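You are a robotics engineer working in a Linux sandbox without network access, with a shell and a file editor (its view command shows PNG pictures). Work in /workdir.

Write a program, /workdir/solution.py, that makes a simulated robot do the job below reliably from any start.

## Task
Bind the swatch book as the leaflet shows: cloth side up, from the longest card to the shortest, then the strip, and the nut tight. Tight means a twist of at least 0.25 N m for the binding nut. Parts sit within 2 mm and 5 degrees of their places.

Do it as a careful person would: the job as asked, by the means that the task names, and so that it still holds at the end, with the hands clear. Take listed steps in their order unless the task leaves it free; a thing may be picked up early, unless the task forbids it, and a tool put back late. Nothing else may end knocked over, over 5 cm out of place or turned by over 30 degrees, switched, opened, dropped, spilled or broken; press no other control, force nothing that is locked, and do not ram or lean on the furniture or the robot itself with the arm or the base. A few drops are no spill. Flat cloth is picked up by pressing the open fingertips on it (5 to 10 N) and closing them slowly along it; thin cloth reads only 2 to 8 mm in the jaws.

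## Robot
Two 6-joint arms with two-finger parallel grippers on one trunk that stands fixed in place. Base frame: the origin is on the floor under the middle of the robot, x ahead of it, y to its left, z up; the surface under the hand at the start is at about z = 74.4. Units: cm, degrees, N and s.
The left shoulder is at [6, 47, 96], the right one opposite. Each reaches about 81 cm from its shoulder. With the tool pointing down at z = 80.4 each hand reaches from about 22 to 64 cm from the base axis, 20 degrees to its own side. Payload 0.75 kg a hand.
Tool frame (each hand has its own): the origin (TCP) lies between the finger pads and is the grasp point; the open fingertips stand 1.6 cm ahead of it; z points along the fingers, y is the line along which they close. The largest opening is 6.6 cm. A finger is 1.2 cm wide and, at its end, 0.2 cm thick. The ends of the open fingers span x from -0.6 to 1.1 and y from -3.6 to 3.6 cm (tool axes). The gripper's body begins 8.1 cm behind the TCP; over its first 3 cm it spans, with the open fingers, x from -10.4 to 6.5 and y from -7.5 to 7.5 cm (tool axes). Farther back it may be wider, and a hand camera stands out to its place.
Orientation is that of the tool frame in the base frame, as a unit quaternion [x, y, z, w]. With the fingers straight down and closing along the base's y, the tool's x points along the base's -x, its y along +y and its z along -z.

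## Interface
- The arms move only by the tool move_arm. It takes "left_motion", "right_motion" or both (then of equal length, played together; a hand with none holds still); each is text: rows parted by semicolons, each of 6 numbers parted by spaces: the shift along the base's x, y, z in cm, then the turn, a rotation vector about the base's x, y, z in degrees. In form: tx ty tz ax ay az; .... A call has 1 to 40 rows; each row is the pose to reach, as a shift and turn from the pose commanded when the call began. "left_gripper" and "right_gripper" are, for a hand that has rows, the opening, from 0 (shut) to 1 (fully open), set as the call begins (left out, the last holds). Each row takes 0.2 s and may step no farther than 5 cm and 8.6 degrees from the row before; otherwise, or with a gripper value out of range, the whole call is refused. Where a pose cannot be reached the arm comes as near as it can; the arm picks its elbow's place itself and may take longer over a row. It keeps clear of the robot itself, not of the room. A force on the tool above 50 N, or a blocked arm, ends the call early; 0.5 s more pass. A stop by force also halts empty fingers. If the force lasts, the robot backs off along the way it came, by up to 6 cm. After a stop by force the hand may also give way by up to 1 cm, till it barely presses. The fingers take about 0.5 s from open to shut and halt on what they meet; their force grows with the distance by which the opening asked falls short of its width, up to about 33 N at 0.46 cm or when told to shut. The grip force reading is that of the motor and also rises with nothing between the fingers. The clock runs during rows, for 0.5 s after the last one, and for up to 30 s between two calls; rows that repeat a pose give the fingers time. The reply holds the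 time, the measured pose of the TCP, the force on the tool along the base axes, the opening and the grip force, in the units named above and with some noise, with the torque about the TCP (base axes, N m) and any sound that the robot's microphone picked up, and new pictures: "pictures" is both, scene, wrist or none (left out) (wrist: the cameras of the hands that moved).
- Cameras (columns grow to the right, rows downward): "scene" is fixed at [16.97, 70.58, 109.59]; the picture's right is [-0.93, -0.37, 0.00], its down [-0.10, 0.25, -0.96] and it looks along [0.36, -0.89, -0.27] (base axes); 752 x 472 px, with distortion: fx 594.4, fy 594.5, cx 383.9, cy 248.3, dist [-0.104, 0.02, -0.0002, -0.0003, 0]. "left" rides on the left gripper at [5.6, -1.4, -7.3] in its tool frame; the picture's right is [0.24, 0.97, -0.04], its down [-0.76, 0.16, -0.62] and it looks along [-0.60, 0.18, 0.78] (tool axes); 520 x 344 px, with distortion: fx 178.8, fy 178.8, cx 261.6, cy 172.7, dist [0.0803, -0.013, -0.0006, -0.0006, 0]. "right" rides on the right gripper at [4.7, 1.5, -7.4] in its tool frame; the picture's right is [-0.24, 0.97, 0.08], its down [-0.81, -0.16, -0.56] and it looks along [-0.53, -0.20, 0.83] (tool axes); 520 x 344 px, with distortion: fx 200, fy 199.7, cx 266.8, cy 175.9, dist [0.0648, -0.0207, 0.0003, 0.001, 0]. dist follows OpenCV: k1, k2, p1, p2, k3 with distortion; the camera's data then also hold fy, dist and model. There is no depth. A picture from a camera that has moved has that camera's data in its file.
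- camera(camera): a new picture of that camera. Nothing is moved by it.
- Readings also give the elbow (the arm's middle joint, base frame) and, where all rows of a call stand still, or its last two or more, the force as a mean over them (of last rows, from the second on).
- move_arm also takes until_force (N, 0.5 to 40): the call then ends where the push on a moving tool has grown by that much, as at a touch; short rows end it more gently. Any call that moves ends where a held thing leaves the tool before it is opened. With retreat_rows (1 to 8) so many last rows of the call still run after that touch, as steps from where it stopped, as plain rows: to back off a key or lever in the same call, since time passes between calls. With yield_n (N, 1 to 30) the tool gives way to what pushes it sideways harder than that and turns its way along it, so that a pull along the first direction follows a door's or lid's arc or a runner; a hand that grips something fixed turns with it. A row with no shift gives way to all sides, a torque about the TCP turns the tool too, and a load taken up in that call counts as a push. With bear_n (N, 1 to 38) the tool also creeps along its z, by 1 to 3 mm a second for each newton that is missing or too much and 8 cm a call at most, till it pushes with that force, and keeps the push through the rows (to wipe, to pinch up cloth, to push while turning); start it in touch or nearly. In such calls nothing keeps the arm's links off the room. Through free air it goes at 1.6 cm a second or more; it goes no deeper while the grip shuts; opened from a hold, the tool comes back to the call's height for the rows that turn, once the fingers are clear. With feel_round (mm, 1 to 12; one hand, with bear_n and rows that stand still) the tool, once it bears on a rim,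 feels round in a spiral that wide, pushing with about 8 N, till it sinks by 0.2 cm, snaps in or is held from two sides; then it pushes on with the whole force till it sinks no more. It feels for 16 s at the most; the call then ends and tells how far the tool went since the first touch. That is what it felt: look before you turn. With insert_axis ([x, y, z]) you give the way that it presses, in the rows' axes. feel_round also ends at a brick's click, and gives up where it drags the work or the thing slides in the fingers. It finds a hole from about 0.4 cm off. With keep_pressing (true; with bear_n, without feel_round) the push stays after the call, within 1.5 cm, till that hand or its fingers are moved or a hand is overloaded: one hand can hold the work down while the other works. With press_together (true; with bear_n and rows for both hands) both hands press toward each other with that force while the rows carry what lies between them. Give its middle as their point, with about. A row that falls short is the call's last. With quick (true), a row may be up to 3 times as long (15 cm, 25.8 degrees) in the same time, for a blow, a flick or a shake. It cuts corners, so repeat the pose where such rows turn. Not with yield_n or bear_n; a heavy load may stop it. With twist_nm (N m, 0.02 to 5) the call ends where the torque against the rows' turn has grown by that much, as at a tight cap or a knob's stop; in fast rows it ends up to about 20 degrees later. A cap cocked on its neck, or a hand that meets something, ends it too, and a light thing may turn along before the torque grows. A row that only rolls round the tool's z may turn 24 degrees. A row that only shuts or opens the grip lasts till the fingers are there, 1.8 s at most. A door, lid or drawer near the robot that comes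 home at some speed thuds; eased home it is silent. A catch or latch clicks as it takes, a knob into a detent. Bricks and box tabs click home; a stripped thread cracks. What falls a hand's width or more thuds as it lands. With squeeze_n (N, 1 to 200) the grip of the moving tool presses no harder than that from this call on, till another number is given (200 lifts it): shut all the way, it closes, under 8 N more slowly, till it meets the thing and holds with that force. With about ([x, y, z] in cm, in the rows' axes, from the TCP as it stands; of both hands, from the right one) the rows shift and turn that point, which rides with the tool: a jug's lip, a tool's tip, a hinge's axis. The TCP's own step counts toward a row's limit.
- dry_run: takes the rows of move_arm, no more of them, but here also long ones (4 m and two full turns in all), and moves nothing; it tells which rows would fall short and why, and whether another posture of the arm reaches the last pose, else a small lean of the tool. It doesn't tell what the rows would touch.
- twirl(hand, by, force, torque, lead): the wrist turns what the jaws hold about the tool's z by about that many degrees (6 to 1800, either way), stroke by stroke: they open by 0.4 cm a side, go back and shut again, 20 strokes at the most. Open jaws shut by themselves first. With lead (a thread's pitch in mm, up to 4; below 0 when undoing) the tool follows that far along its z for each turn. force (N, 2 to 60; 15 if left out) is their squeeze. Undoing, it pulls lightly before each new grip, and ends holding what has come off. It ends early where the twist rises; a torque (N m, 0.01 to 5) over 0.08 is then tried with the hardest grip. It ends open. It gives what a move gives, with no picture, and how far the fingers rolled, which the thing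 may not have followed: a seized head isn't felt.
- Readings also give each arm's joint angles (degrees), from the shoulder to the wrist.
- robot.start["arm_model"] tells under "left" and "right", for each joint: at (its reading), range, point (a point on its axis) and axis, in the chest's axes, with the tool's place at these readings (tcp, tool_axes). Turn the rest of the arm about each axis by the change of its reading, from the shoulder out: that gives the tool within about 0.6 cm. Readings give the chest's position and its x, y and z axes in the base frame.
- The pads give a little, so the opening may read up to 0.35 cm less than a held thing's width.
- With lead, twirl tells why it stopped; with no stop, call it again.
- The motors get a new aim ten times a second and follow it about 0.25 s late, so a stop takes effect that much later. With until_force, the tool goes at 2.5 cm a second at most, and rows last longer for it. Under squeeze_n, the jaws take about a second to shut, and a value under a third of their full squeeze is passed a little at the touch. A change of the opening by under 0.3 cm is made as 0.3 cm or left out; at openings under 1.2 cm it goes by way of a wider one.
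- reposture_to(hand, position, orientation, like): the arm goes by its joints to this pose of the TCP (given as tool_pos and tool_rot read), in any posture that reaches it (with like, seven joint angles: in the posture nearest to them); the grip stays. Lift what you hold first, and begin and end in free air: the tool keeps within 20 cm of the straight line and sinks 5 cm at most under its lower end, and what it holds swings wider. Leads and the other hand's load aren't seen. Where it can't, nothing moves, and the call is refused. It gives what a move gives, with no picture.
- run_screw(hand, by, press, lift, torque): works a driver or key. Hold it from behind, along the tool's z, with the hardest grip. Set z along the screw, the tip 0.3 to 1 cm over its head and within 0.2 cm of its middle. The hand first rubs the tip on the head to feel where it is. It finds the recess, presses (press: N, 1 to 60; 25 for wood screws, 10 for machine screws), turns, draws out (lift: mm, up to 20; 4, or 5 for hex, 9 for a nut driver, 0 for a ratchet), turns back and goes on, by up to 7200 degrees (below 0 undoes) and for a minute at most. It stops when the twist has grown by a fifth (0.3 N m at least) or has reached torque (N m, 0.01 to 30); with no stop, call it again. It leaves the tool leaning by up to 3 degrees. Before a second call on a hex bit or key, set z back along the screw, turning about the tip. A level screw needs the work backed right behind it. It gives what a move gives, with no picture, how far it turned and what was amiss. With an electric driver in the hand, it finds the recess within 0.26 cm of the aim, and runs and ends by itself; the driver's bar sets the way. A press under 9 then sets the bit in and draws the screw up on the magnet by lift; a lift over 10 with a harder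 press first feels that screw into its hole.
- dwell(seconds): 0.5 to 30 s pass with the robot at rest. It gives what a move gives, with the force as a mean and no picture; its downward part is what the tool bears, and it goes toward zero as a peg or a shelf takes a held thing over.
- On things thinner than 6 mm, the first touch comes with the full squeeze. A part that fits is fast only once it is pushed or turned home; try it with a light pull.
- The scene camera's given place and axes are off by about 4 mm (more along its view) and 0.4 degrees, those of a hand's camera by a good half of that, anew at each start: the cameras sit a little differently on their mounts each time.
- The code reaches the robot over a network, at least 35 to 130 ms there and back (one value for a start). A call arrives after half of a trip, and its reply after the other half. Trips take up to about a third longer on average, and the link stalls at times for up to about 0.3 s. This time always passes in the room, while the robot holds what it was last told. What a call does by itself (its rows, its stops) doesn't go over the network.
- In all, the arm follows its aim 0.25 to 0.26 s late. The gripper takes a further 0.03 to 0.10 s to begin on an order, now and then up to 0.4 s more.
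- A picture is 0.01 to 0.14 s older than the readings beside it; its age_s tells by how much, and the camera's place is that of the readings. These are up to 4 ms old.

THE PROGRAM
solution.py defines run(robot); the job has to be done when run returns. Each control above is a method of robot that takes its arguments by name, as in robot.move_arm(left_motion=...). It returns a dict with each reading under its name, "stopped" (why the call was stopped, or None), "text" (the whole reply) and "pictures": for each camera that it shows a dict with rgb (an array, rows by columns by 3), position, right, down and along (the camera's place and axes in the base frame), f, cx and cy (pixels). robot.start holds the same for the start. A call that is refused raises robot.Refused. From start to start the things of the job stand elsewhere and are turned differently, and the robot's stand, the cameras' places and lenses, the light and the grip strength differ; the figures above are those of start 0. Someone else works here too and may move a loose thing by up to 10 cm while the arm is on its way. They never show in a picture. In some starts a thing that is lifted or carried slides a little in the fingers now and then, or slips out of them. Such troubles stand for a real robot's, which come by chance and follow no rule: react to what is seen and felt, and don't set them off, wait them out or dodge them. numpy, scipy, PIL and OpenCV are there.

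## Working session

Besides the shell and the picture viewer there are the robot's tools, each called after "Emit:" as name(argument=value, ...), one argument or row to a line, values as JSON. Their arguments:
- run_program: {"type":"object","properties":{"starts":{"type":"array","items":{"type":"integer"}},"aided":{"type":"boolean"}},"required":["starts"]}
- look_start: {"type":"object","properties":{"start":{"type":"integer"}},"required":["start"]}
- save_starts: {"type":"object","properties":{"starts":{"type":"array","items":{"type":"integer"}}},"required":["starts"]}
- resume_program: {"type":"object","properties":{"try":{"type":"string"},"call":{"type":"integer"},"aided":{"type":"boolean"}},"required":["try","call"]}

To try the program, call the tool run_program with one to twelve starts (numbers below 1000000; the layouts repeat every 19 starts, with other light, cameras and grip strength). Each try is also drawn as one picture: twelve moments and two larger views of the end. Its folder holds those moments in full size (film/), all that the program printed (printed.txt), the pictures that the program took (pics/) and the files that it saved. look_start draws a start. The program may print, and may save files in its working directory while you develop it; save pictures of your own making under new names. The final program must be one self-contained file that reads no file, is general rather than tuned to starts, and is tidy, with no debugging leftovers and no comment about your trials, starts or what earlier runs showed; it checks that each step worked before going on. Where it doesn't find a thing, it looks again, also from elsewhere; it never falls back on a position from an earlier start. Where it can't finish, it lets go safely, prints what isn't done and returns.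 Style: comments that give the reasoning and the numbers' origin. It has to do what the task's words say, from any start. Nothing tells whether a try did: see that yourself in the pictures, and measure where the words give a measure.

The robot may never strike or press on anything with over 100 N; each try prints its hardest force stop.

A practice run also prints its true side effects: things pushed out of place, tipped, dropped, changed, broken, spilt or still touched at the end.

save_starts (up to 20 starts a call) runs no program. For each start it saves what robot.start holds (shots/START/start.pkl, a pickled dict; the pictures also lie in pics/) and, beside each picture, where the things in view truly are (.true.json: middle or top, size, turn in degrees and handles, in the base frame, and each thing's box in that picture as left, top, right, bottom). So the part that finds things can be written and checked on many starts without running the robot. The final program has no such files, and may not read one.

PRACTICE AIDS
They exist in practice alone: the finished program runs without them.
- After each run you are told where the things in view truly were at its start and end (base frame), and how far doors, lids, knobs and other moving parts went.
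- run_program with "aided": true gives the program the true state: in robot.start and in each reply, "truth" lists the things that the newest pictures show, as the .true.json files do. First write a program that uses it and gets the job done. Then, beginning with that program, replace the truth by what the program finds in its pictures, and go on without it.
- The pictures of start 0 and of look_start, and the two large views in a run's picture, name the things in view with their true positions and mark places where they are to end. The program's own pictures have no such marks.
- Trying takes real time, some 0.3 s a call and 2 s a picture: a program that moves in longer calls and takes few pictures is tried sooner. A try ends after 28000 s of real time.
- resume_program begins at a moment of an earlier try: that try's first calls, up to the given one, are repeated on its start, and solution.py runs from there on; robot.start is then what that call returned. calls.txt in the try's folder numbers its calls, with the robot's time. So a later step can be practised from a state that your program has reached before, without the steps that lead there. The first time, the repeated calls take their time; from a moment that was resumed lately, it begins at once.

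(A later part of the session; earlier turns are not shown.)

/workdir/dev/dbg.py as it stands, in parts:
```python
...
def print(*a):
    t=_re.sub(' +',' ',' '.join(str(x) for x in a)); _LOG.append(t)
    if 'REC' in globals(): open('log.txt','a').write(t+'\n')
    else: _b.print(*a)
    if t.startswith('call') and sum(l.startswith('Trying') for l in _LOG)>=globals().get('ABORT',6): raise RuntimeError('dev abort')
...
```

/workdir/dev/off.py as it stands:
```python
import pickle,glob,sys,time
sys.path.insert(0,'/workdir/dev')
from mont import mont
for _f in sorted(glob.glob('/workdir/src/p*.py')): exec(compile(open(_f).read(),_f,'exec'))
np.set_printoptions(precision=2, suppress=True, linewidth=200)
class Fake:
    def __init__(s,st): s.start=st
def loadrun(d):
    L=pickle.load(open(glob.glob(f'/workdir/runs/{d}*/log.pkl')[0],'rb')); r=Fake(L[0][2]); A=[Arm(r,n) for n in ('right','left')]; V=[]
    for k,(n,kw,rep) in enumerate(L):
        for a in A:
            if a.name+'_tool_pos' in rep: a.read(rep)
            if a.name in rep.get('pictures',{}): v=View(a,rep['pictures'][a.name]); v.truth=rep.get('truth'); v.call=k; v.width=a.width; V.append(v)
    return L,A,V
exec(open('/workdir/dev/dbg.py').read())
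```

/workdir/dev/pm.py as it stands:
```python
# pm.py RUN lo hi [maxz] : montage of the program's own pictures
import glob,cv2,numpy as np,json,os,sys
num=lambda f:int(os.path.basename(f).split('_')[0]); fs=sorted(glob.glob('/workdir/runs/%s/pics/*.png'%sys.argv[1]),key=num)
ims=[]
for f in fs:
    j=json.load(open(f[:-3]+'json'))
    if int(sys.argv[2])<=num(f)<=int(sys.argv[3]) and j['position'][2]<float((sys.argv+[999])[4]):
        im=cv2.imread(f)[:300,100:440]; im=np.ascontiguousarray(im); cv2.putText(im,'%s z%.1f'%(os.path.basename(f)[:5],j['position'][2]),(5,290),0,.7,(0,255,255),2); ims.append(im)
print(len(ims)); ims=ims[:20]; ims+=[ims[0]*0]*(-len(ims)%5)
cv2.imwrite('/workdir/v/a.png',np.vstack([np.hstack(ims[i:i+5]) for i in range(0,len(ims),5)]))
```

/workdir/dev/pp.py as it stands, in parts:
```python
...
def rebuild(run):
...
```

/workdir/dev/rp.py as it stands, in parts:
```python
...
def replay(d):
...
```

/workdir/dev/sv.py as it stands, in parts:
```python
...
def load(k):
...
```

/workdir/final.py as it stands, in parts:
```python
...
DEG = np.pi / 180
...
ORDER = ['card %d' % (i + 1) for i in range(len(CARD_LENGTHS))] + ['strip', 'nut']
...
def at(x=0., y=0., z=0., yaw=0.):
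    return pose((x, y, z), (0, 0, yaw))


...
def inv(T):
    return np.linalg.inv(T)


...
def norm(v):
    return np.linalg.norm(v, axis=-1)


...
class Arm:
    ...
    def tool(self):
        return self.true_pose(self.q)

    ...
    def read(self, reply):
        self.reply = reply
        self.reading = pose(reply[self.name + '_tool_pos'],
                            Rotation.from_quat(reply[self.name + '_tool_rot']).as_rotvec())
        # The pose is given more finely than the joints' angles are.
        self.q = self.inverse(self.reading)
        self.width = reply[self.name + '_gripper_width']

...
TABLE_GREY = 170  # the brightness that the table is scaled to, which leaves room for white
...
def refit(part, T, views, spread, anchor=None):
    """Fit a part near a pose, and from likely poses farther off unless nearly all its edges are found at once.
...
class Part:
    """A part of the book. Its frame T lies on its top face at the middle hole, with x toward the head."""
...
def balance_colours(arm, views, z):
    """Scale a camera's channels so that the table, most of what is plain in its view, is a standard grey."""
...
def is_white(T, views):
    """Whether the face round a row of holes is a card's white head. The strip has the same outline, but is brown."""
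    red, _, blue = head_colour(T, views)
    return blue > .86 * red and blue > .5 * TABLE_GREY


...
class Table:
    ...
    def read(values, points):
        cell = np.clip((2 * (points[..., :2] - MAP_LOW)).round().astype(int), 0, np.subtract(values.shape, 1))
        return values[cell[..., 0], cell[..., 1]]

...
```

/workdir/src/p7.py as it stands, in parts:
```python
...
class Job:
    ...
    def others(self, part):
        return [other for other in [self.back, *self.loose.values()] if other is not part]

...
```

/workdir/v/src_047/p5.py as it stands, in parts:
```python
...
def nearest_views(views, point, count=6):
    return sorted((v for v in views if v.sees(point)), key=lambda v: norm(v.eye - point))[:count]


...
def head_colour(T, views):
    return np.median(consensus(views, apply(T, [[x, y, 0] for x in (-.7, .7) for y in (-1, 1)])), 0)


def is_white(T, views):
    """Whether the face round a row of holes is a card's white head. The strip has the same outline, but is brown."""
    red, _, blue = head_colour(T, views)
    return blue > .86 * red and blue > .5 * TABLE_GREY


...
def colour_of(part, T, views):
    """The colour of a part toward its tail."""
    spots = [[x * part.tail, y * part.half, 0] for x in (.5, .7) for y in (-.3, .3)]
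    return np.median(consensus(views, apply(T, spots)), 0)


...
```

View /workdir/v/a.png

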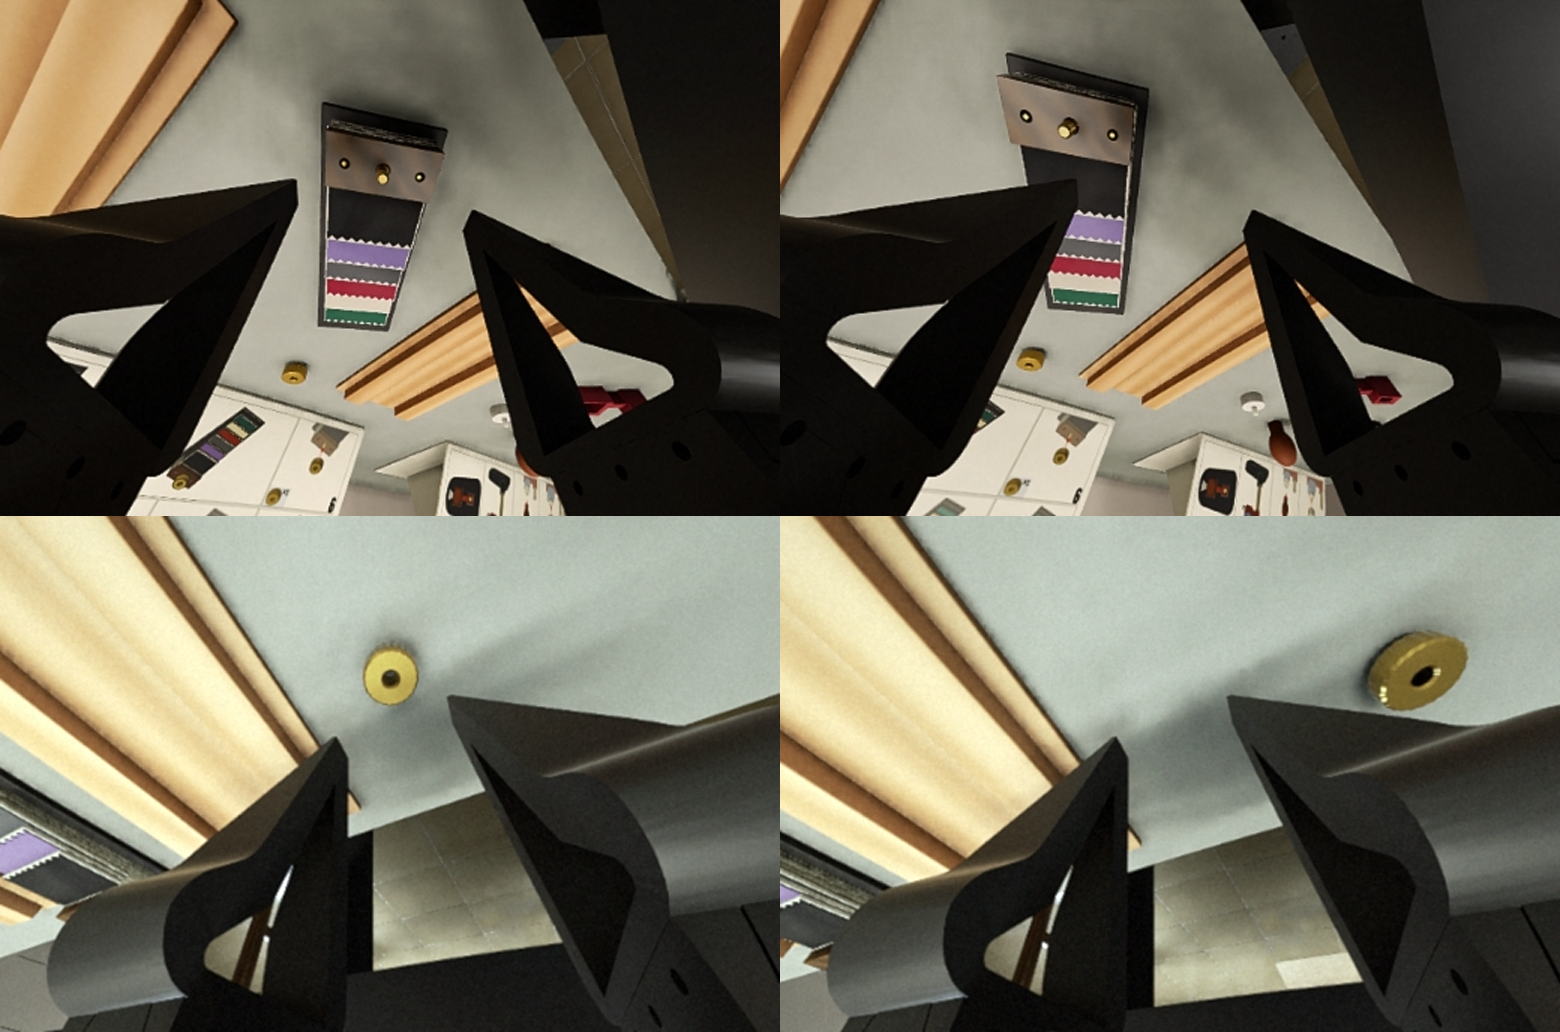

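Emit:
save_starts(
  starts=[94,95],
)

```text
shots/94: start.pkl, pics/000_scene.true.json, pics/000_right.true.json, pics/000_left.true.json
shots/95: start.pkl, pics/000_scene.true.json, pics/000_right.true.json, pics/000_left.true.json
```

```bash
cd /workdir/dev; cat > a77.py <<'E'
from pp import *
from builtins import print
job,views=rebuild('048_start94')
V=views(372,375); s=job.loose['strip']
for name,W in (('inspect',V),('search',views(384,433))):
    T,share=refit(s,at(28.0,-8.0,76.4,223*DEG),nearest_views(W,np.array([28,-8,76.4]),4),[.5,.5,.3,.05,.05,.1])
    print(name,six(T),share,head_colour(T,W),is_white(T,W),'own',s.colour, colour_of(s,T,W))
print([head_colour(p.T,views(1,60)) for p in job.loose.values()])
E
python3 a77.py; cat a65.py; grep -n -A14 "^def consensus" ../src/p5.py ../src/p3.py
```

```text
back [(0.14, np.float64(1.061))]
inspect [  27.57   -5.86   76.18    5.5    -4.92 -144.69] 0.773036159445248 [123.11 112.19 107.17] True own [129.72 111.96  98.66] [131.23 118.45 111.24]
search [  27.49   -5.79   76.47    3.33   -0.41 -144.06] 0.8020425375141735 [131.97 113.37 105.34] False own [129.72 111.96  98.66] [128.44 110.6   99.81]
[array([201.67, 197.6 , 201.73], dtype=float32), array([187.03, 181.83, 183.34], dtype=float32), array([209.17, 203.38, 209.87], dtype=float32), array([202.35, 197.02, 201.58], dtype=float32), array([217.16, 212.26, 218.16], dtype=float32), array([183.16, 177.1 , 177.79], dtype=float32), array([117.75,  96.1 ,  82.52], dtype=float32), array([165.47, 143.26,  91.1 ], dtype=float32)]
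# identity test on the two inspect pictures: seated part (should pass) and the next part on the same stack (should fail)
from rp import *
for d in sys.argv[1:]:
    job,views=replay(d); back=job.back; P=job.others(None)
    for u,p in zip(P,P[1:]): p.under=u.colour
    o=[d,'cream %d purple %d'%(P[2].colour.min(),P[5].colour.min())]; k=1; vs=[]
    for v in views(45):
        if k>7: break
        t=v.truth; p=P[k]; off=inv(t['back'].T)@t[p.name].T
        if norm(off[:2,3])<.3 and off[2,3]<back.stack+p.thick+.15 and v.tool[2,3]>t[p.name].T[2,3]+4: vs.append(v)
        if len(vs)==2:
            p.height=p.thick+back.stack; T,sh=refit(p,t[p.name].T,vs,[.3,.3,.3,.1,.1,.1]); back.layers.append(p)
            s='%d:%.2f'%(k,sh)
            if not is_itself(p,T,vs): s+=' REJ w%d %s l%d'%(is_white(T,vs),unlikeness(np.array([p.colour,p.under]),colour_of(p,T,vs)),length_scores(T,p.scale,vs).argmax()+1)
            if k<7:
                q=P[k+1]; T,sh=refit(q,level(T)@at(z=q.thick),vs,[.3,.3,.3,.1,.1,.1]); s+='/%.2f'%sh
                if is_itself(q,T,vs) and sh>FOUND: s+=' FALSE'
            o.append(s); k+=1; vs=[]
    print(*o)
../src/p5.py:19:def consensus(views, points, measure=View.colours, best=5):
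../src/p5.py-20-    """The median of a measure over those views that see each point best; zero where none sees it."""
../src/p5.py-21-    values = np.array([measure(v, points) for v in views])
../src/p5.py-22-    detail = np.array([v.sees(points) * (v.eye[2] - points[..., 2]) / norm(v.eye - points) ** 2 for v in views])
../src/p5.py-23-    used = (detail > 0) & (detail >= np.sort(detail, 0)[-best:][0])
../src/p5.py-24-    ranked = np.sort(np.where(used[..., None], values, np.inf), 0)
../src/p5.py-25-    middle = np.take_along_axis(ranked, used.sum(0)[None, ..., None] // 2, 0)[0]
../src/p5.py-26-    return np.where(np.isfinite(middle), middle, 0)
../src/p5.py-27-
../src/p5.py-28-
../src/p5.py-29-def brassiness(colours):
../src/p5.py-30-    """Near 0.5 for brass, 0 for what is grey, and low for what is red or dark."""
../src/p5.py-31-    red, green, blue = np.moveaxis(colours, -1, 0)
../src/p5.py-32-    return (np.minimum(red, green) - blue) / (red + 25)
../src/p5.py-33-
```

```bash
cd /workdir/dev; cat > a78.py <<'E'
from rp import *
from builtins import print
d=sys.argv[1]
job,views=replay(d); back=job.back; P=job.others(None)
S=list(views(0,60))[:20]
f=lambda c:'%d/%.2f'%(c[2],c[2]/c[0])
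C=np.array([head_colour(p.T,nearest_views(S,p.T[:3,3])) for p in P[1:8]])
k=1; vs=[]; I=[]
for v in views(45):
    if k>7: break
    t=v.truth; p=P[k]; off=inv(t['back'].T)@t[p.name].T
    if norm(off[:2,3])<.3 and off[2,3]<back.stack+p.thick+.15 and v.tool[2,3]>t[p.name].T[2,3]+4: vs.append(v)
    if len(vs)==2:
        p.height=p.thick+back.stack; T,sh=refit(p,t[p.name].T,vs,[.3,.3,.3,.1,.1,.1]); back.layers.append(p)
        I.append(head_colour(T,vs)); k+=1; vs=[]
I=np.array(I)
g=lambda C:'%d/%.2f'%(C[:,2].min(),(C[:,2]/C[:,0]).min())
print(d,'survey cards',g(C[:6]),'strip',f(C[6]),'| inspect cards',g(I[:6]),'card6',f(I[5]),'strip',f(I[6]))
E
ls ../v/job_*.pkl | sed 's/.*job_//; s/.pkl//' | OMP_NUM_THREADS=1 OPENBLAS_NUM_THREADS=1 timeout 400 xargs -P2 -I{} sh -c 'python3 a78.py {} 2>&1 | tail -1'
cat > a79.py <<'E'
from sv import *
from builtins import print
for k in range(19):
    A,V,T,P=load(k); z=np.median(P[:,2])
    for a in A: balance_colours(a,[v for v in V if v.arm is a],z-2)
    parts={n:Part(*p) for n,p in pickle.load(open('/workdir/v/found_%d.pkl'%k,'rb')).items()}
    C=np.array([head_colour(parts[n].T,nearest_views(V,parts[n].T[:3,3])) for n in ORDER[:7]])
    print(k,'cards %d/%.2f'%(C[:6,2].min(),(C[:6,2]/C[:6,0]).min()),'strip %d/%.2f'%(C[6,2],C[6,2]/C[6,0]),end=' | ')
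E
timeout 170 python3 a79.py
```

```text
IndexError: too many indices for array: array is 1-dimensional, but 2 were indexed
IndexError: index 5 is out of bounds for axis 0 with size 5
031_start3 survey cards 227/1.07 strip 64/0.59 | inspect cards 206/1.00 card6 207/1.06 strip 66/0.68
032_start58 survey cards 176/0.95 strip 58/0.53 | inspect cards 163/0.94 card6 187/0.95 strip 103/0.80
IndexError: index 5 is out of bounds for axis 0 with size 5
IndexError: index 6 is out of bounds for axis 0 with size 6
032_start65 survey cards 181/1.01 strip 52/0.53 | inspect cards 161/0.92 card6 161/0.96 strip 104/0.82
032_start67 survey cards 257/1.04 strip 54/0.44 | inspect cards 214/1.01 card6 247/1.02 strip 93/0.68
IndexError: index 5 is out of bounds for axis 0 with size 4
IndexError: index 5 is out of bounds for axis 0 with size 3
038_start76 survey cards 201/0.97 strip 56/0.54 | inspect cards 197/0.96 card6 215/1.02 strip 63/0.59
IndexError: index 5 is out of bounds for axis 0 with size 5
038_start79 survey cards 201/0.98 strip 74/0.59 | inspect cards 173/0.92 card6 200/1.02 strip 89/0.74
IndexError: too many indices for array: array is 1-dimensional, but 2 were indexed
IndexError: index 5 is out of bounds for axis 0 with size 3
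043_start80 survey cards 223/1.00 strip 67/0.56 | inspect cards 204/0.97 card6 210/0.98 strip 107/0.79
044_start81 survey cards 179/0.99 strip 56/0.57 | inspect cards 158/0.94 card6 179/1.03 strip 88/0.79
044_start84 survey cards 179/1.02 strip 57/0.63 | inspect cards 152/0.98 card6 163/1.00 strip 83/0.82
IndexError: index 5 is out of bounds for axis 0 with size 4
047_start93 survey cards 241/1.00 strip 67/0.53 | inspect cards 187/0.95 card6 230/0.98 strip 100/0.74
0 cards 240/1.02 strip 59/0.47 | 1 cards 178/0.96 strip 48/0.53 | 2 cards 215/0.97 strip 103/0.79 | 3 cards 189/0.99 strip 81/0.58 | 4 cards 239/1.02 strip 57/0.57 | 5 cards 215/0.98 strip 54/0.53 | 6 cards 192/0.96 strip 67/0.57 | 7 cards 175/1.00 strip 57/0.55 | 8 cards 181/0.99 strip 52/0.58 | 9 cards 195/0.96 strip 53/0.59 | 10 cards 184/0.98 strip 69/0.57 | 11 cards 199/0.96 strip 75/0.68 | 12 cards 156/0.96 strip 59/0.57 | 13 cards 215/0.98 strip 73/0.53 | 14 cards 180/0.99 strip 61/0.58 | 15 cards 208/0.99 strip 71/0.61 | 16 cards 215/0.97 strip 115/0.72 | 17 cards 235/0.95 strip 81/0.71 | 18 cards 187/1.01 strip 78/0.64 | 
```

```bash
cd /workdir && python3 - <<'E'
p='src/p5.py'; s=open(p).read()
old="    return blue > .86 * red and blue > .5 * TABLE_GREY\n"
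new="    # With a sheen on it the strip looks nearly grey and has up to 0.7 of the table's light; a head has 0.9 or more.\n    return blue > .86 * red and blue > .75 * TABLE_GREY\n"
assert old in s
open(p,'w').write(s.replace(old,new))
E
sh dev/final.sh; cp final.py solution.py; cp final.py v/final_049.py; grep -n -i -E "\b(trial|tried|start [0-9]|earlier|run [0-9]|debug|practice|aided|truth)\b|open\(" solution.py; sed -n 1,40p solution.py
```

```text
undefined set() unused {'_'}
1874 final.py
10:A step that fails frees the hand, looks for what may have moved, and is tried again.
60:    """A step that did not work and may be tried again."""
473:SCATTER = np.random.default_rng(0).normal(0, 1.7, (2500, 6))  # poses to be tried, in spreads; a few pixels apart
"""Bind the swatch book: six cards from the longest to the shortest, then the strip, then the nut, tight.

The holes leave about a millimetre round the post, while the arms' readings are off by millimetres and degrees. So:
1. Both hands photograph the table. The errors of the joints' readings are fitted so that these pictures agree.
2. The parts are found by their holes and measured by fitting their outlines to the pictures' edges.
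3. The hands must thread nearly upright, which they can't do everywhere. A planner picks a place for the back, and for
   each part a hand, a grasp and, where need be, a stop on the table to take it anew.
4. Each part is measured in the hand together with the book, threaded, let go, and checked in new pictures.
5. One hand pins the book while the other runs the nut down. The wrist's torque tells when it is tight.
A step that fails frees the hand, looks for what may have moved, and is tried again.

Units are cm, radians, N and N m. Poses are 4 x 4 transforms, in the base frame unless said otherwise.
"""
import copy
from contextlib import suppress
from itertools import cycle

import cv2
import numpy as np
from scipy.optimize import least_squares
from scipy.spatial.transform import Rotation

DEG = np.pi / 180

# The hand in its tool frame, from the robot's description and its pictures.
OPENING = 6.6  # the largest opening
TIP = 1.6  # how far the fingertips stand ahead of the TCP
PAD = .3  # the middle of the pads, which span x from -0.2 to 0.8
RAIL = 7.9  # the radius that the fingers' rail sweeps when the hand rolls
# Corners of one finger with its knuckle, with y counted from its inner face.
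FINGER = np.array([[.6, 0, 1.6], [.6, .3, 1.6], [-.6, 0, 1.6], [-.6, .3, 1.6], [1.1, 2.2, -2.2], [1.3, 3.6, -3],
                   [1.3, 4.2, -4.3], [1.3, 3.5, -5.5], [-1.3, 4.2, -4.3], [-1.3, 3.5, -5.5], [1.3, 0, -6],
                   [-1.6, 0, -6], [-1.6, 0, -7.5], [1, 0, -7.5], [0, 3, -7.5]])
# Outermost points of the hand: knuckles, rail, motor block, camera and wrist.
HAND = np.array([[x, side * y, z] for side in (1, -1) for x, y, z in (
    (0, 5.5, -2.2), (0, 7.5, -4.3), (-2.5, 7.5, -7), (2.5, 7.5, -7), (-10.4, 2, -8.5), (-7, 2, -8.5),
    (-10.4, 2, -13.5), (6.5, 2, -6.5), (5, 2.5, -14), (0, 5.5, -14))])

# The room. The table's height is the description's and only a first guess; the cameras tell the true one.
TABLE_GUESS = 74.4
```

Emit:
run_program(
  starts=[99,100,101,102,103,104],
)

```text
start 99: the program ran to its end; ended at 891 s after 610 calls; force stops 0; side effects: none; picture: runs/050_start99/film.png
truly, at the start (base frame, cm): swatch book back middle [46.1, -11.9, 76.0], turned -108.0 degrees; green satin swatch middle [59.6, 2.5, 75.8], turned 73.0 degrees; cream cotton swatch middle [40.0, -20.3, 75.8], turned -107.0 degrees; red satin swatch middle [58.9, -7.4, 75.8], turned -108.0 degrees; grey wool swatch middle [44.2, -2.5, 75.8], turned -109.0 degrees; purple lining swatch middle [55.5, -23.9, 75.8], turned 85.0 degrees; black crepe swatch middle [44.9, 7.0, 75.8], turned 64.0 degrees; binding strip middle [51.9, -31.3, 76.1], turned 173.0 degrees; binding nut middle [42.4, -41.7, 74.7], turned 174.0 degrees; orange tray middle [41.3, -52.2, 75.3], turned -84.0 degrees; card rest middle [45.5, -26.3, 74.8], turned -104.0 degrees; card rest middle [53.5, -0.5, 74.8], turned -108.0 degrees; chalk jar middle [49.3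, 26.4, 76.4], turned -57.0 degrees; tension nut middle [26.3, -66.5, 74.7], turned -47.0 degrees; jar lid middle [54.6, 22.5, 75.2], turned -52.0 degrees; bobbin winder middle [43.5, -72.8, 78.8], turned -123.0 degrees
truly, at the end (base frame, cm): swatch book back middle [32.7, -2.6, 76.0], turned -16.0 degrees; green satin swatch middle [32.8, -2.2, 74.6], turned -16.0 degrees; cream cotton swatch middle [33.0, -1.3, 74.9], turned -16.0 degrees; red satin swatch middle [33.3, -0.4, 75.2], turned -16.0 degrees; grey wool swatch middle [33.5, 0.5, 75.5], turned -16.0 degrees; purple lining swatch middle [33.8, 1.4, 75.7], turned -17.0 degrees; black crepe swatch middle [34.0, 2.3, 76.0], turned -17.0 degrees; binding strip middle [34.6, 4.1, 76.5], turned 163.0 degrees; binding nut middle [34.6, 4.1, 77.6], turned 151.0 degrees; card rest middle [45.5, -26.4, 74.8], turned -104.0 degrees; orange tray middle [41.3, -52.2, 75.3], turned -84.0 degrees; chalk jar middle [49.3, 26.4, 76.4], turned -57.0 degrees; tension nut middle [26.3, -66.5, 74.7], turned -47.0 degrees; jar lid middle [54.6, 22.5, 75.2], turned -52.0 degrees
The swatch book is bound.

start 100: the program ran to its end; ended at 1775 s after 1005 calls; force stops 0; side effects: none; picture: runs/050_start100/film.png
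truly, at the start (base frame, cm): swatch book back middle [43.4, -12.8, 76.7], turned -75.0 degrees; green satin swatch middle [55.2, 8.8, 76.2], turned 57.0 degrees; cream cotton swatch middle [41.7, -25.0, 76.2], turned -104.0 degrees; red satin swatch middle [50.9, 0.5, 76.2], turned -127.0 degrees; grey wool swatch middle [39.8, 10.1, 76.2], turned -138.0 degrees; purple lining swatch middle [57.1, -26.4, 76.2], turned 94.0 degrees; black crepe swatch middle [43.4, 18.8, 76.2], turned -138.0 degrees; binding strip middle [52.2, -34.2, 76.4], turned -152.0 degrees; binding nut middle [30.2, -24.0, 75.2], turned -13.0 degrees; card rest middle [48.6, 8.7, 75.2], turned -130.0 degrees; card rest middle [48.0, -30.0, 75.2], turned -96.0 degrees; jar lid middle [48.0, 26.4, 75.7], turned -108.0 degrees; puffer bulb middle [61.8, 23.0, 77.4], turned -125.0 degrees; nozzle slider middle [43.5, 34.9, 75.8], turned -95.0 degrees; orange tray middle [37.8, -52.4, 75.7], turned -107.0 degrees
truly, at the end (base frame, cm): swatch book back middle [33.2, -11.3, 76.7], turned -6.0 degrees; green satin swatch middle [33.3, -11.0, 75.2], turned -6.0 degrees; cream cotton swatch middle [33.4, -9.8, 75.5], turned -6.0 degrees; red satin swatch middle [33.4, -8.8, 75.8], turned -6.0 degrees; grey wool swatch middle [43.5, 13.0, 75.6], turned -130.0 degrees; purple lining swatch middle [57.1, -26.4, 76.2], turned 94.0 degrees; black crepe swatch middle [49.8, 13.8, 76.2], turned -136.0 degrees; binding strip middle [52.2, -34.2, 76.4], turned -152.0 degrees; binding nut middle [30.2, -24.0, 75.2], turned -13.0 degrees; nozzle slider middle [43.5, 34.9, 75.8], turned -95.0 degrees; orange tray middle [37.8, -52.4, 75.7], turned -107.0 degrees; card rest middle [48.0, -30.0, 75.2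], turned -96.0 degrees; jar lid middle [48.0, 26.4, 75.7], turned -108.0 degrees; tension nut middle [30.0, -65.9, 75.3], turned -52.0 degrees; chalk jar middle [58.2, 35.2, 76.9], turned -111.0 degrees; card rest middle [49.5, 7.9, 75.2], turned -130.0 degrees
Trying again: the card 4 is not where it was
Trying again: the fingers did not get down beside the card 4
Trying again: the fingers did not get down beside the card 4
Trying again: the fingers did not get down beside the card 4
Trying again: the fingers did not get down beside the card 4
Trying again: the fingers did not get down beside the card 4
Trying again: the fingers did not get down beside the card 4
Trying again: the fingers did not get down beside the card 4
Trying again: the fingers did not get down beside the card 4
Trying again: the fingers did not get down beside the card 4
Trying again: the fingers did not get down beside the card 4
Trying again: the fingers did not get down beside the card 4
Stopped: the card 4 could not be dealt with. Not done: card 4, card 5, card 6, strip, nut, tightening.

start 101: the program ran to its end; ended at 823 s after 581 calls; force stops 0; side effects: none; picture: runs/050_start101/film.png
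truly, at the start (base frame, cm): swatch book back middle [47.3, -3.1, 75.2], turned -67.0 degrees; green satin swatch middle [51.9, 19.0, 74.7], turned 93.0 degrees; cream cotton swatch middle [39.5, -20.4, 74.7], turned 89.0 degrees; red satin swatch middle [53.0, 9.5, 74.7], turned 99.0 degrees; grey wool swatch middle [39.2, 8.9, 74.7], turned 102.0 degrees; purple lining swatch middle [54.5, -19.8, 74.7], turned -81.0 degrees; black crepe swatch middle [37.4, 19.0, 74.7], turned 81.0 degrees; binding strip middle [52.3, -28.4, 74.9], turned -124.0 degrees; binding nut middle [57.4, -27.8, 75.3], turned -36.0 degrees; card rest middle [46.7, 14.0, 73.8], turned -90.0 degrees; card rest middle [46.2, -24.6, 73.8], turned -87.0 degrees; jar lid middle [46.7, 31.6, 74.3], turned -40.0 degrees; puffer bulb middle [52.9, 30.7, 76.0], turned -95.0 degrees; nozzle slider middle [34.9, 35.1, 74.4], turned -80.0 degrees; chalk jar middle [51.9, 41.1, 75.5], turned -90.0 degrees; orange tray middle [50.9, -45.4, 74.3], turned -123.0 degrees
truly, at the end (base frame, cm): swatch book back middle [42.4, -5.7, 75.2], turned 77.0 degrees; green satin swatch middle [42.1, -5.4, 73.7], turned 78.0 degrees; cream cotton swatch middle [41.0, -5.3, 74.0], turned 77.0 degrees; red satin swatch middle [40.0, -5.1, 74.3], turned 77.0 degrees; grey wool swatch middle [39.0, -4.8, 74.7], turned 77.0 degrees; purple lining swatch middle [37.9, -4.7, 75.0], turned 76.0 degrees; black crepe swatch middle [36.9, -4.4, 75.3], turned 75.0 degrees; binding strip middle [34.9, -3.9, 75.9], turned -104.0 degrees; binding nut middle [34.9, -3.9, 77.0], turned -146.0 degrees; nozzle slider middle [34.9, 35.1, 74.4], turned -80.0 degrees; jar lid middle [46.7, 31.6, 74.3], turned -40.0 degrees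; card rest middle [46.3, -24.6, 73.8], turned -87.0 degrees; tension nut middle [34.0, -58.9, 73.8], turned -124.0 degrees; puffer bulb middle [52.9, 30.7, 76.0], turned -95.0 degrees; chalk jar middle [51.9, 41.1, 75.5], turned -90.0 degrees; orange tray middle [50.9, -45.4, 74.3], turned -123.0 degrees
The swatch book is bound.

start 102: the program ran to its end; ended at 945 s after 637 calls; force stops 0; side effects: none; picture: runs/050_start102/film.png
truly, at the start (base frame, cm): swatch book back middle [48.2, -7.9, 75.6], turned -88.0 degrees; green satin swatch middle [55.9, 17.0, 75.2], turned -79.0 degrees; cream cotton swatch middle [44.5, -23.2, 75.2], turned -89.0 degrees; red satin swatch middle [58.8, 8.1, 75.2], turned -84.0 degrees; grey wool swatch middle [44.3, 6.3, 75.2], turned -90.0 degrees; purple lining swatch middle [59.5, -22.2, 75.2], turned 101.0 degrees; black crepe swatch middle [41.6, 15.4, 75.2], turned 94.0 degrees; binding strip middle [56.7, -31.8, 75.5], turned -87.0 degrees; binding nut middle [32.3, -0.2, 74.2], turned -177.0 degrees; card rest middle [51.1, -27.3, 74.3], turned -87.0 degrees; card rest middle [51.6, 12.1, 74.3], turned -84.0 degrees; jar lid middle [50.8, 25.6, 74.7], turned -69.0 degrees; orange tray middle [48.6, -49.3, 74.8], turned -90.0 degrees; nozzle slider middle [39.0, 38.1, 74.9], turned -34.0 degrees
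truly, at the end (base frame, cm): swatch book back middle [38.3, -6.7, 75.6], turned -6.0 degrees; green satin swatch middle [38.5, -6.4, 74.2], turned -5.0 degrees; cream cotton swatch middle [38.6, -5.3, 74.5], turned -5.0 degrees; red satin swatch middle [38.6, -4.3, 74.8], turned -5.0 degrees; grey wool swatch middle [38.7, -3.3, 75.1], turned -5.0 degrees; purple lining swatch middle [38.8, -2.3, 75.4], turned -5.0 degrees; black crepe swatch middle [38.9, -1.3, 75.7], turned -6.0 degrees; binding strip middle [39.1, 0.7, 76.2], turned 174.0 degrees; binding nut middle [39.1, 0.7, 77.4], turned -172.0 degrees; nozzle slider middle [39.0, 38.1, 74.9], turned -34.0 degrees; chalk jar middle [50.5, 34.5, 76.0], turned -119.0 degrees; jar lid middle [50.8, 25.6, 74.7], turned -69.0 degrees; card rest middle [51.0, -27.3, 74.3], turned -87.0 degrees; orange tray middle [48.6, -49.3, 74.8], turned -90.0 degrees; hem marker foot middle [50.8, 51.2, 76.1], turned -90.0 degrees; card rest middle [51.6, 12.0, 74.3], turned -84.0 degrees
The swatch book is bound.

start 103: the program ran to its end; ended at 1014 s after 679 calls; force stops 0; side effects: none; picture: runs/050_start103/film.png
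truly, at the start (base frame, cm): swatch book back middle [45.9, 4.9, 77.0], turned -95.0 degrees; green satin swatch middle [47.3, 29.3, 76.7], turned -61.0 degrees; cream cotton swatch middle [39.8, -10.6, 76.7], turned -69.0 degrees; red satin swatch middle [51.9, 20.8, 76.7], turned -76.0 degrees; grey wool swatch middle [38.7, 15.8, 76.7], turned 116.0 degrees; purple lining swatch middle [53.4, -4.0, 76.7], turned 107.0 degrees; black crepe swatch middle [33.3, 23.8, 76.7], turned -85.0 degrees; binding strip middle [55.0, -14.8, 77.0], turned -128.0 degrees; binding nut middle [38.4, -17.1, 76.1], turned -94.0 degrees; card rest middle [44.2, 23.0, 75.8], turned -70.0 degrees; puffer bulb middle [48.9, 44.4, 77.9], turned -125.0 degrees; nozzle slider middle [32.3, 46.6, 76.3], turned -80.0 degrees; jar lid middle [41.9, 48.1, 76.2], turned -91.0 degrees; card rest middle [47.3, -12.0, 75.8], turned -68.0 degrees; orange tray middle [41.4, -32.8, 76.1], turned -37.0 degrees; chalk jar middle [37.8, 56.3, 77.4], turned -142.0 degrees
truly, at the end (base frame, cm): swatch book back middle [39.5, 0.4, 77.0], turned 126.0 degrees; green satin swatch middle [39.3, 0.0, 75.6], turned 124.0 degrees; cream cotton swatch middle [38.6, -0.5, 75.9], turned 124.0 degrees; red satin swatch middle [37.7, -1.0, 76.2], turned 125.0 degrees; grey wool swatch middle [37.0, -1.6, 76.4], turned 124.0 degrees; purple lining swatch middle [36.2, -2.1, 76.7], turned 125.0 degrees; black crepe swatch middle [35.4, -2.6, 77.0], turned 125.0 degrees; binding strip middle [33.8, -3.7, 77.5], turned -55.0 degrees; binding nut middle [33.8, -3.7, 78.6], turned -44.0 degrees; nozzle slider middle [32.3, 46.6, 76.3], turned -80.0 degrees; tension nut middle [35.6, -45.0, 75.7], turned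 -97.0 degrees; orange tray middle [41.4, -32.8, 76.1], turned -37.0 degrees; jar lid middle [41.9, 48.1, 76.2], turned -91.0 degrees; card rest middle [44.1, 23.1, 75.8], turned -70.0 degrees; chalk jar middle [37.8, 56.3, 77.4], turned -142.0 degrees; puffer bulb middle [48.9, 44.4, 77.9], turned -125.0 degrees
Trying again: the fingers did not get down beside the nut
The swatch book is bound.

start 104: the program ran to its end; ended at 1374 s after 927 calls; force stops 0; side effects: none; picture: runs/050_start104/film.png
truly, at the start (base frame, cm): swatch book back middle [34.8, 7.9, 76.8], turned -80.0 degrees; green satin swatch middle [30.2, -11.6, 76.6], turned 77.0 degrees; cream cotton swatch middle [42.4, 19.5, 76.6], turned -95.0 degrees; red satin swatch middle [29.4, -2.8, 76.6], turned -110.0 degrees; grey wool swatch middle [44.3, -5.5, 76.6], turned -104.0 degrees; purple lining swatch middle [26.8, 18.8, 76.6], turned 98.0 degrees; black crepe swatch middle [44.8, -14.3, 76.6], turned 88.0 degrees; binding strip middle [29.7, 28.4, 76.8], turned -97.0 degrees; binding nut middle [24.3, -21.3, 75.5], turned 96.0 degrees; card rest middle [35.9, -8.3, 75.7], turned 78.0 degrees; card rest middle [35.6, 23.6, 75.7], turned 93.0 degrees; orange tray middle [29.9, -35.3, 76.1], turned -122.0 degrees; leaflet middle [66.7, 15.0, 89.0], turned -75.0 degrees; puffer bulb middle [37.9, 46.3, 77.9], turned -78.0 degrees; jar lid middle [30.8, 45.5, 76.1], turned -50.0 degrees; bobbin winder middle [38.0, -51.9, 79.6], turned -99.0 degrees
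truly, at the end (base frame, cm): swatch book back middle [33.6, 8.8, 76.8], turned 107.0 degrees; green satin swatch middle [33.3, 8.5, 75.5], turned 105.0 degrees; cream cotton swatch middle [32.4, 8.3, 75.8], turned 105.0 degrees; red satin swatch middle [31.5, 8.1, 76.0], turned 106.0 degrees; grey wool swatch middle [30.6, 7.8, 76.3], turned 106.0 degrees; purple lining swatch middle [29.8, 7.6, 76.6], turned 106.0 degrees; black crepe swatch middle [28.9, 7.3, 76.9], turned 106.0 degrees; binding strip middle [27.1, 6.8, 77.4], turned -74.0 degrees; binding nut middle [27.1, 6.8, 78.4], turned 151.0 degrees; orange tray middle [29.9, -35.3, 76.1], turned -122.0 degrees; jar lid middle [30.8, 45.5, 76.1], turned -50.0 degrees; puffer bulb middle [37.9, 46.3, 77.9], turned -78.0 degrees; card rest middle [35.6, 23.5, 75.7], turned 93.0 degrees; tension nut middle [26.5, -52.8, 75.6], turned -111.0 degrees; nozzle slider middle [27.4, 54.5, 76.3], turned -139.0 degrees; bobbin winder middle [38.0, -51.9, 79.6], turned -99.0 degrees
Trying again: stopped in row 6 (left hand): the held thing left the tool; the commanded pose is now the measured one
Trying again: stopped in row 6 (right hand): the held thing left the tool; the commanded pose is now the measured one
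The swatch book is bound.
```

```bash
cd /workdir/dev; cat > pl.py <<'E'
# pl.py RUN lo hi : list the program's pictures with camera places
import glob,json,sys,os
num=lambda f:int(os.path.basename(f).split('_')[0])
print(' '.join('%d%s(%d,%d,%d)'%(num(f),os.path.basename(f).split('_')[1][0],*json.load(open(f))['position']) for f in sorted(glob.glob(f'/workdir/runs/{sys.argv[1]}/pics/*.json'),key=num) if int(sys.argv[2])<=num(f)<=int(sys.argv[3])))
E
python3 pl.py 050_start100 170 400; python3 pm.py 050_start100 215 600 91.5
```

```text
173r(35,0,86) 179r(35,1,88) 181r(33,-3,89) 193l(47,4,91) 195l(47,4,88) 197l(47,4,87) 202l(47,4,90) 207l(44,-7,88) 222r(53,-18,89) 224r(52,-17,85) 226r(52,-17,84) 232r(53,-17,88) 242r(34,-3,89) 244r(34,0,88) 248r(35,1,86) 254r(35,1,88) 257r(32,-3,89) 264l(37,8,89) 274l(27,0,93) 276l(29,12,94) 278l(36,10,94) 280l(34,0,94) 284r(21,-35,102) 287r(35,-36,102) 289r(43,-24,101) 291r(39,-10,100) 293r(31,1,100) 295r(19,-8,100) 297r(36,-7,93) 299r(34,-19,96) 302r(43,-22,96) 308l(21,33,102) 310l(35,35,102) 312l(42,23,101) 314l(38,9,100) 316l(30,-2,100) 319l(18,7,100) 321l(36,6,93) 323l(33,20,95) 325l(44,23,96) 331l(40,13,89) 333l(41,13,86) 335l(41,13,84) 349l(31,3,93) 351l(32,15,94) 353l(39,13,93) 355l(38,3,93) 359r(21,-34,102) 361r(35,-36,102) 363r(43,-24,101) 365r(39,-10,100) 367r(31,1,100) 370r(19,-8,100) 372r(36,-7,93) 374r(34,-19,96) 376r(43,-22,96) 382l(21,33,102) 384l(35,35,102) 387l(42,23,101) 389l(38,9,100) 391l(30,-2,100) 393l(18,7,100) 395l(36,6,93) 397l(33,20,95) 399l(44,23,96)
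22
```

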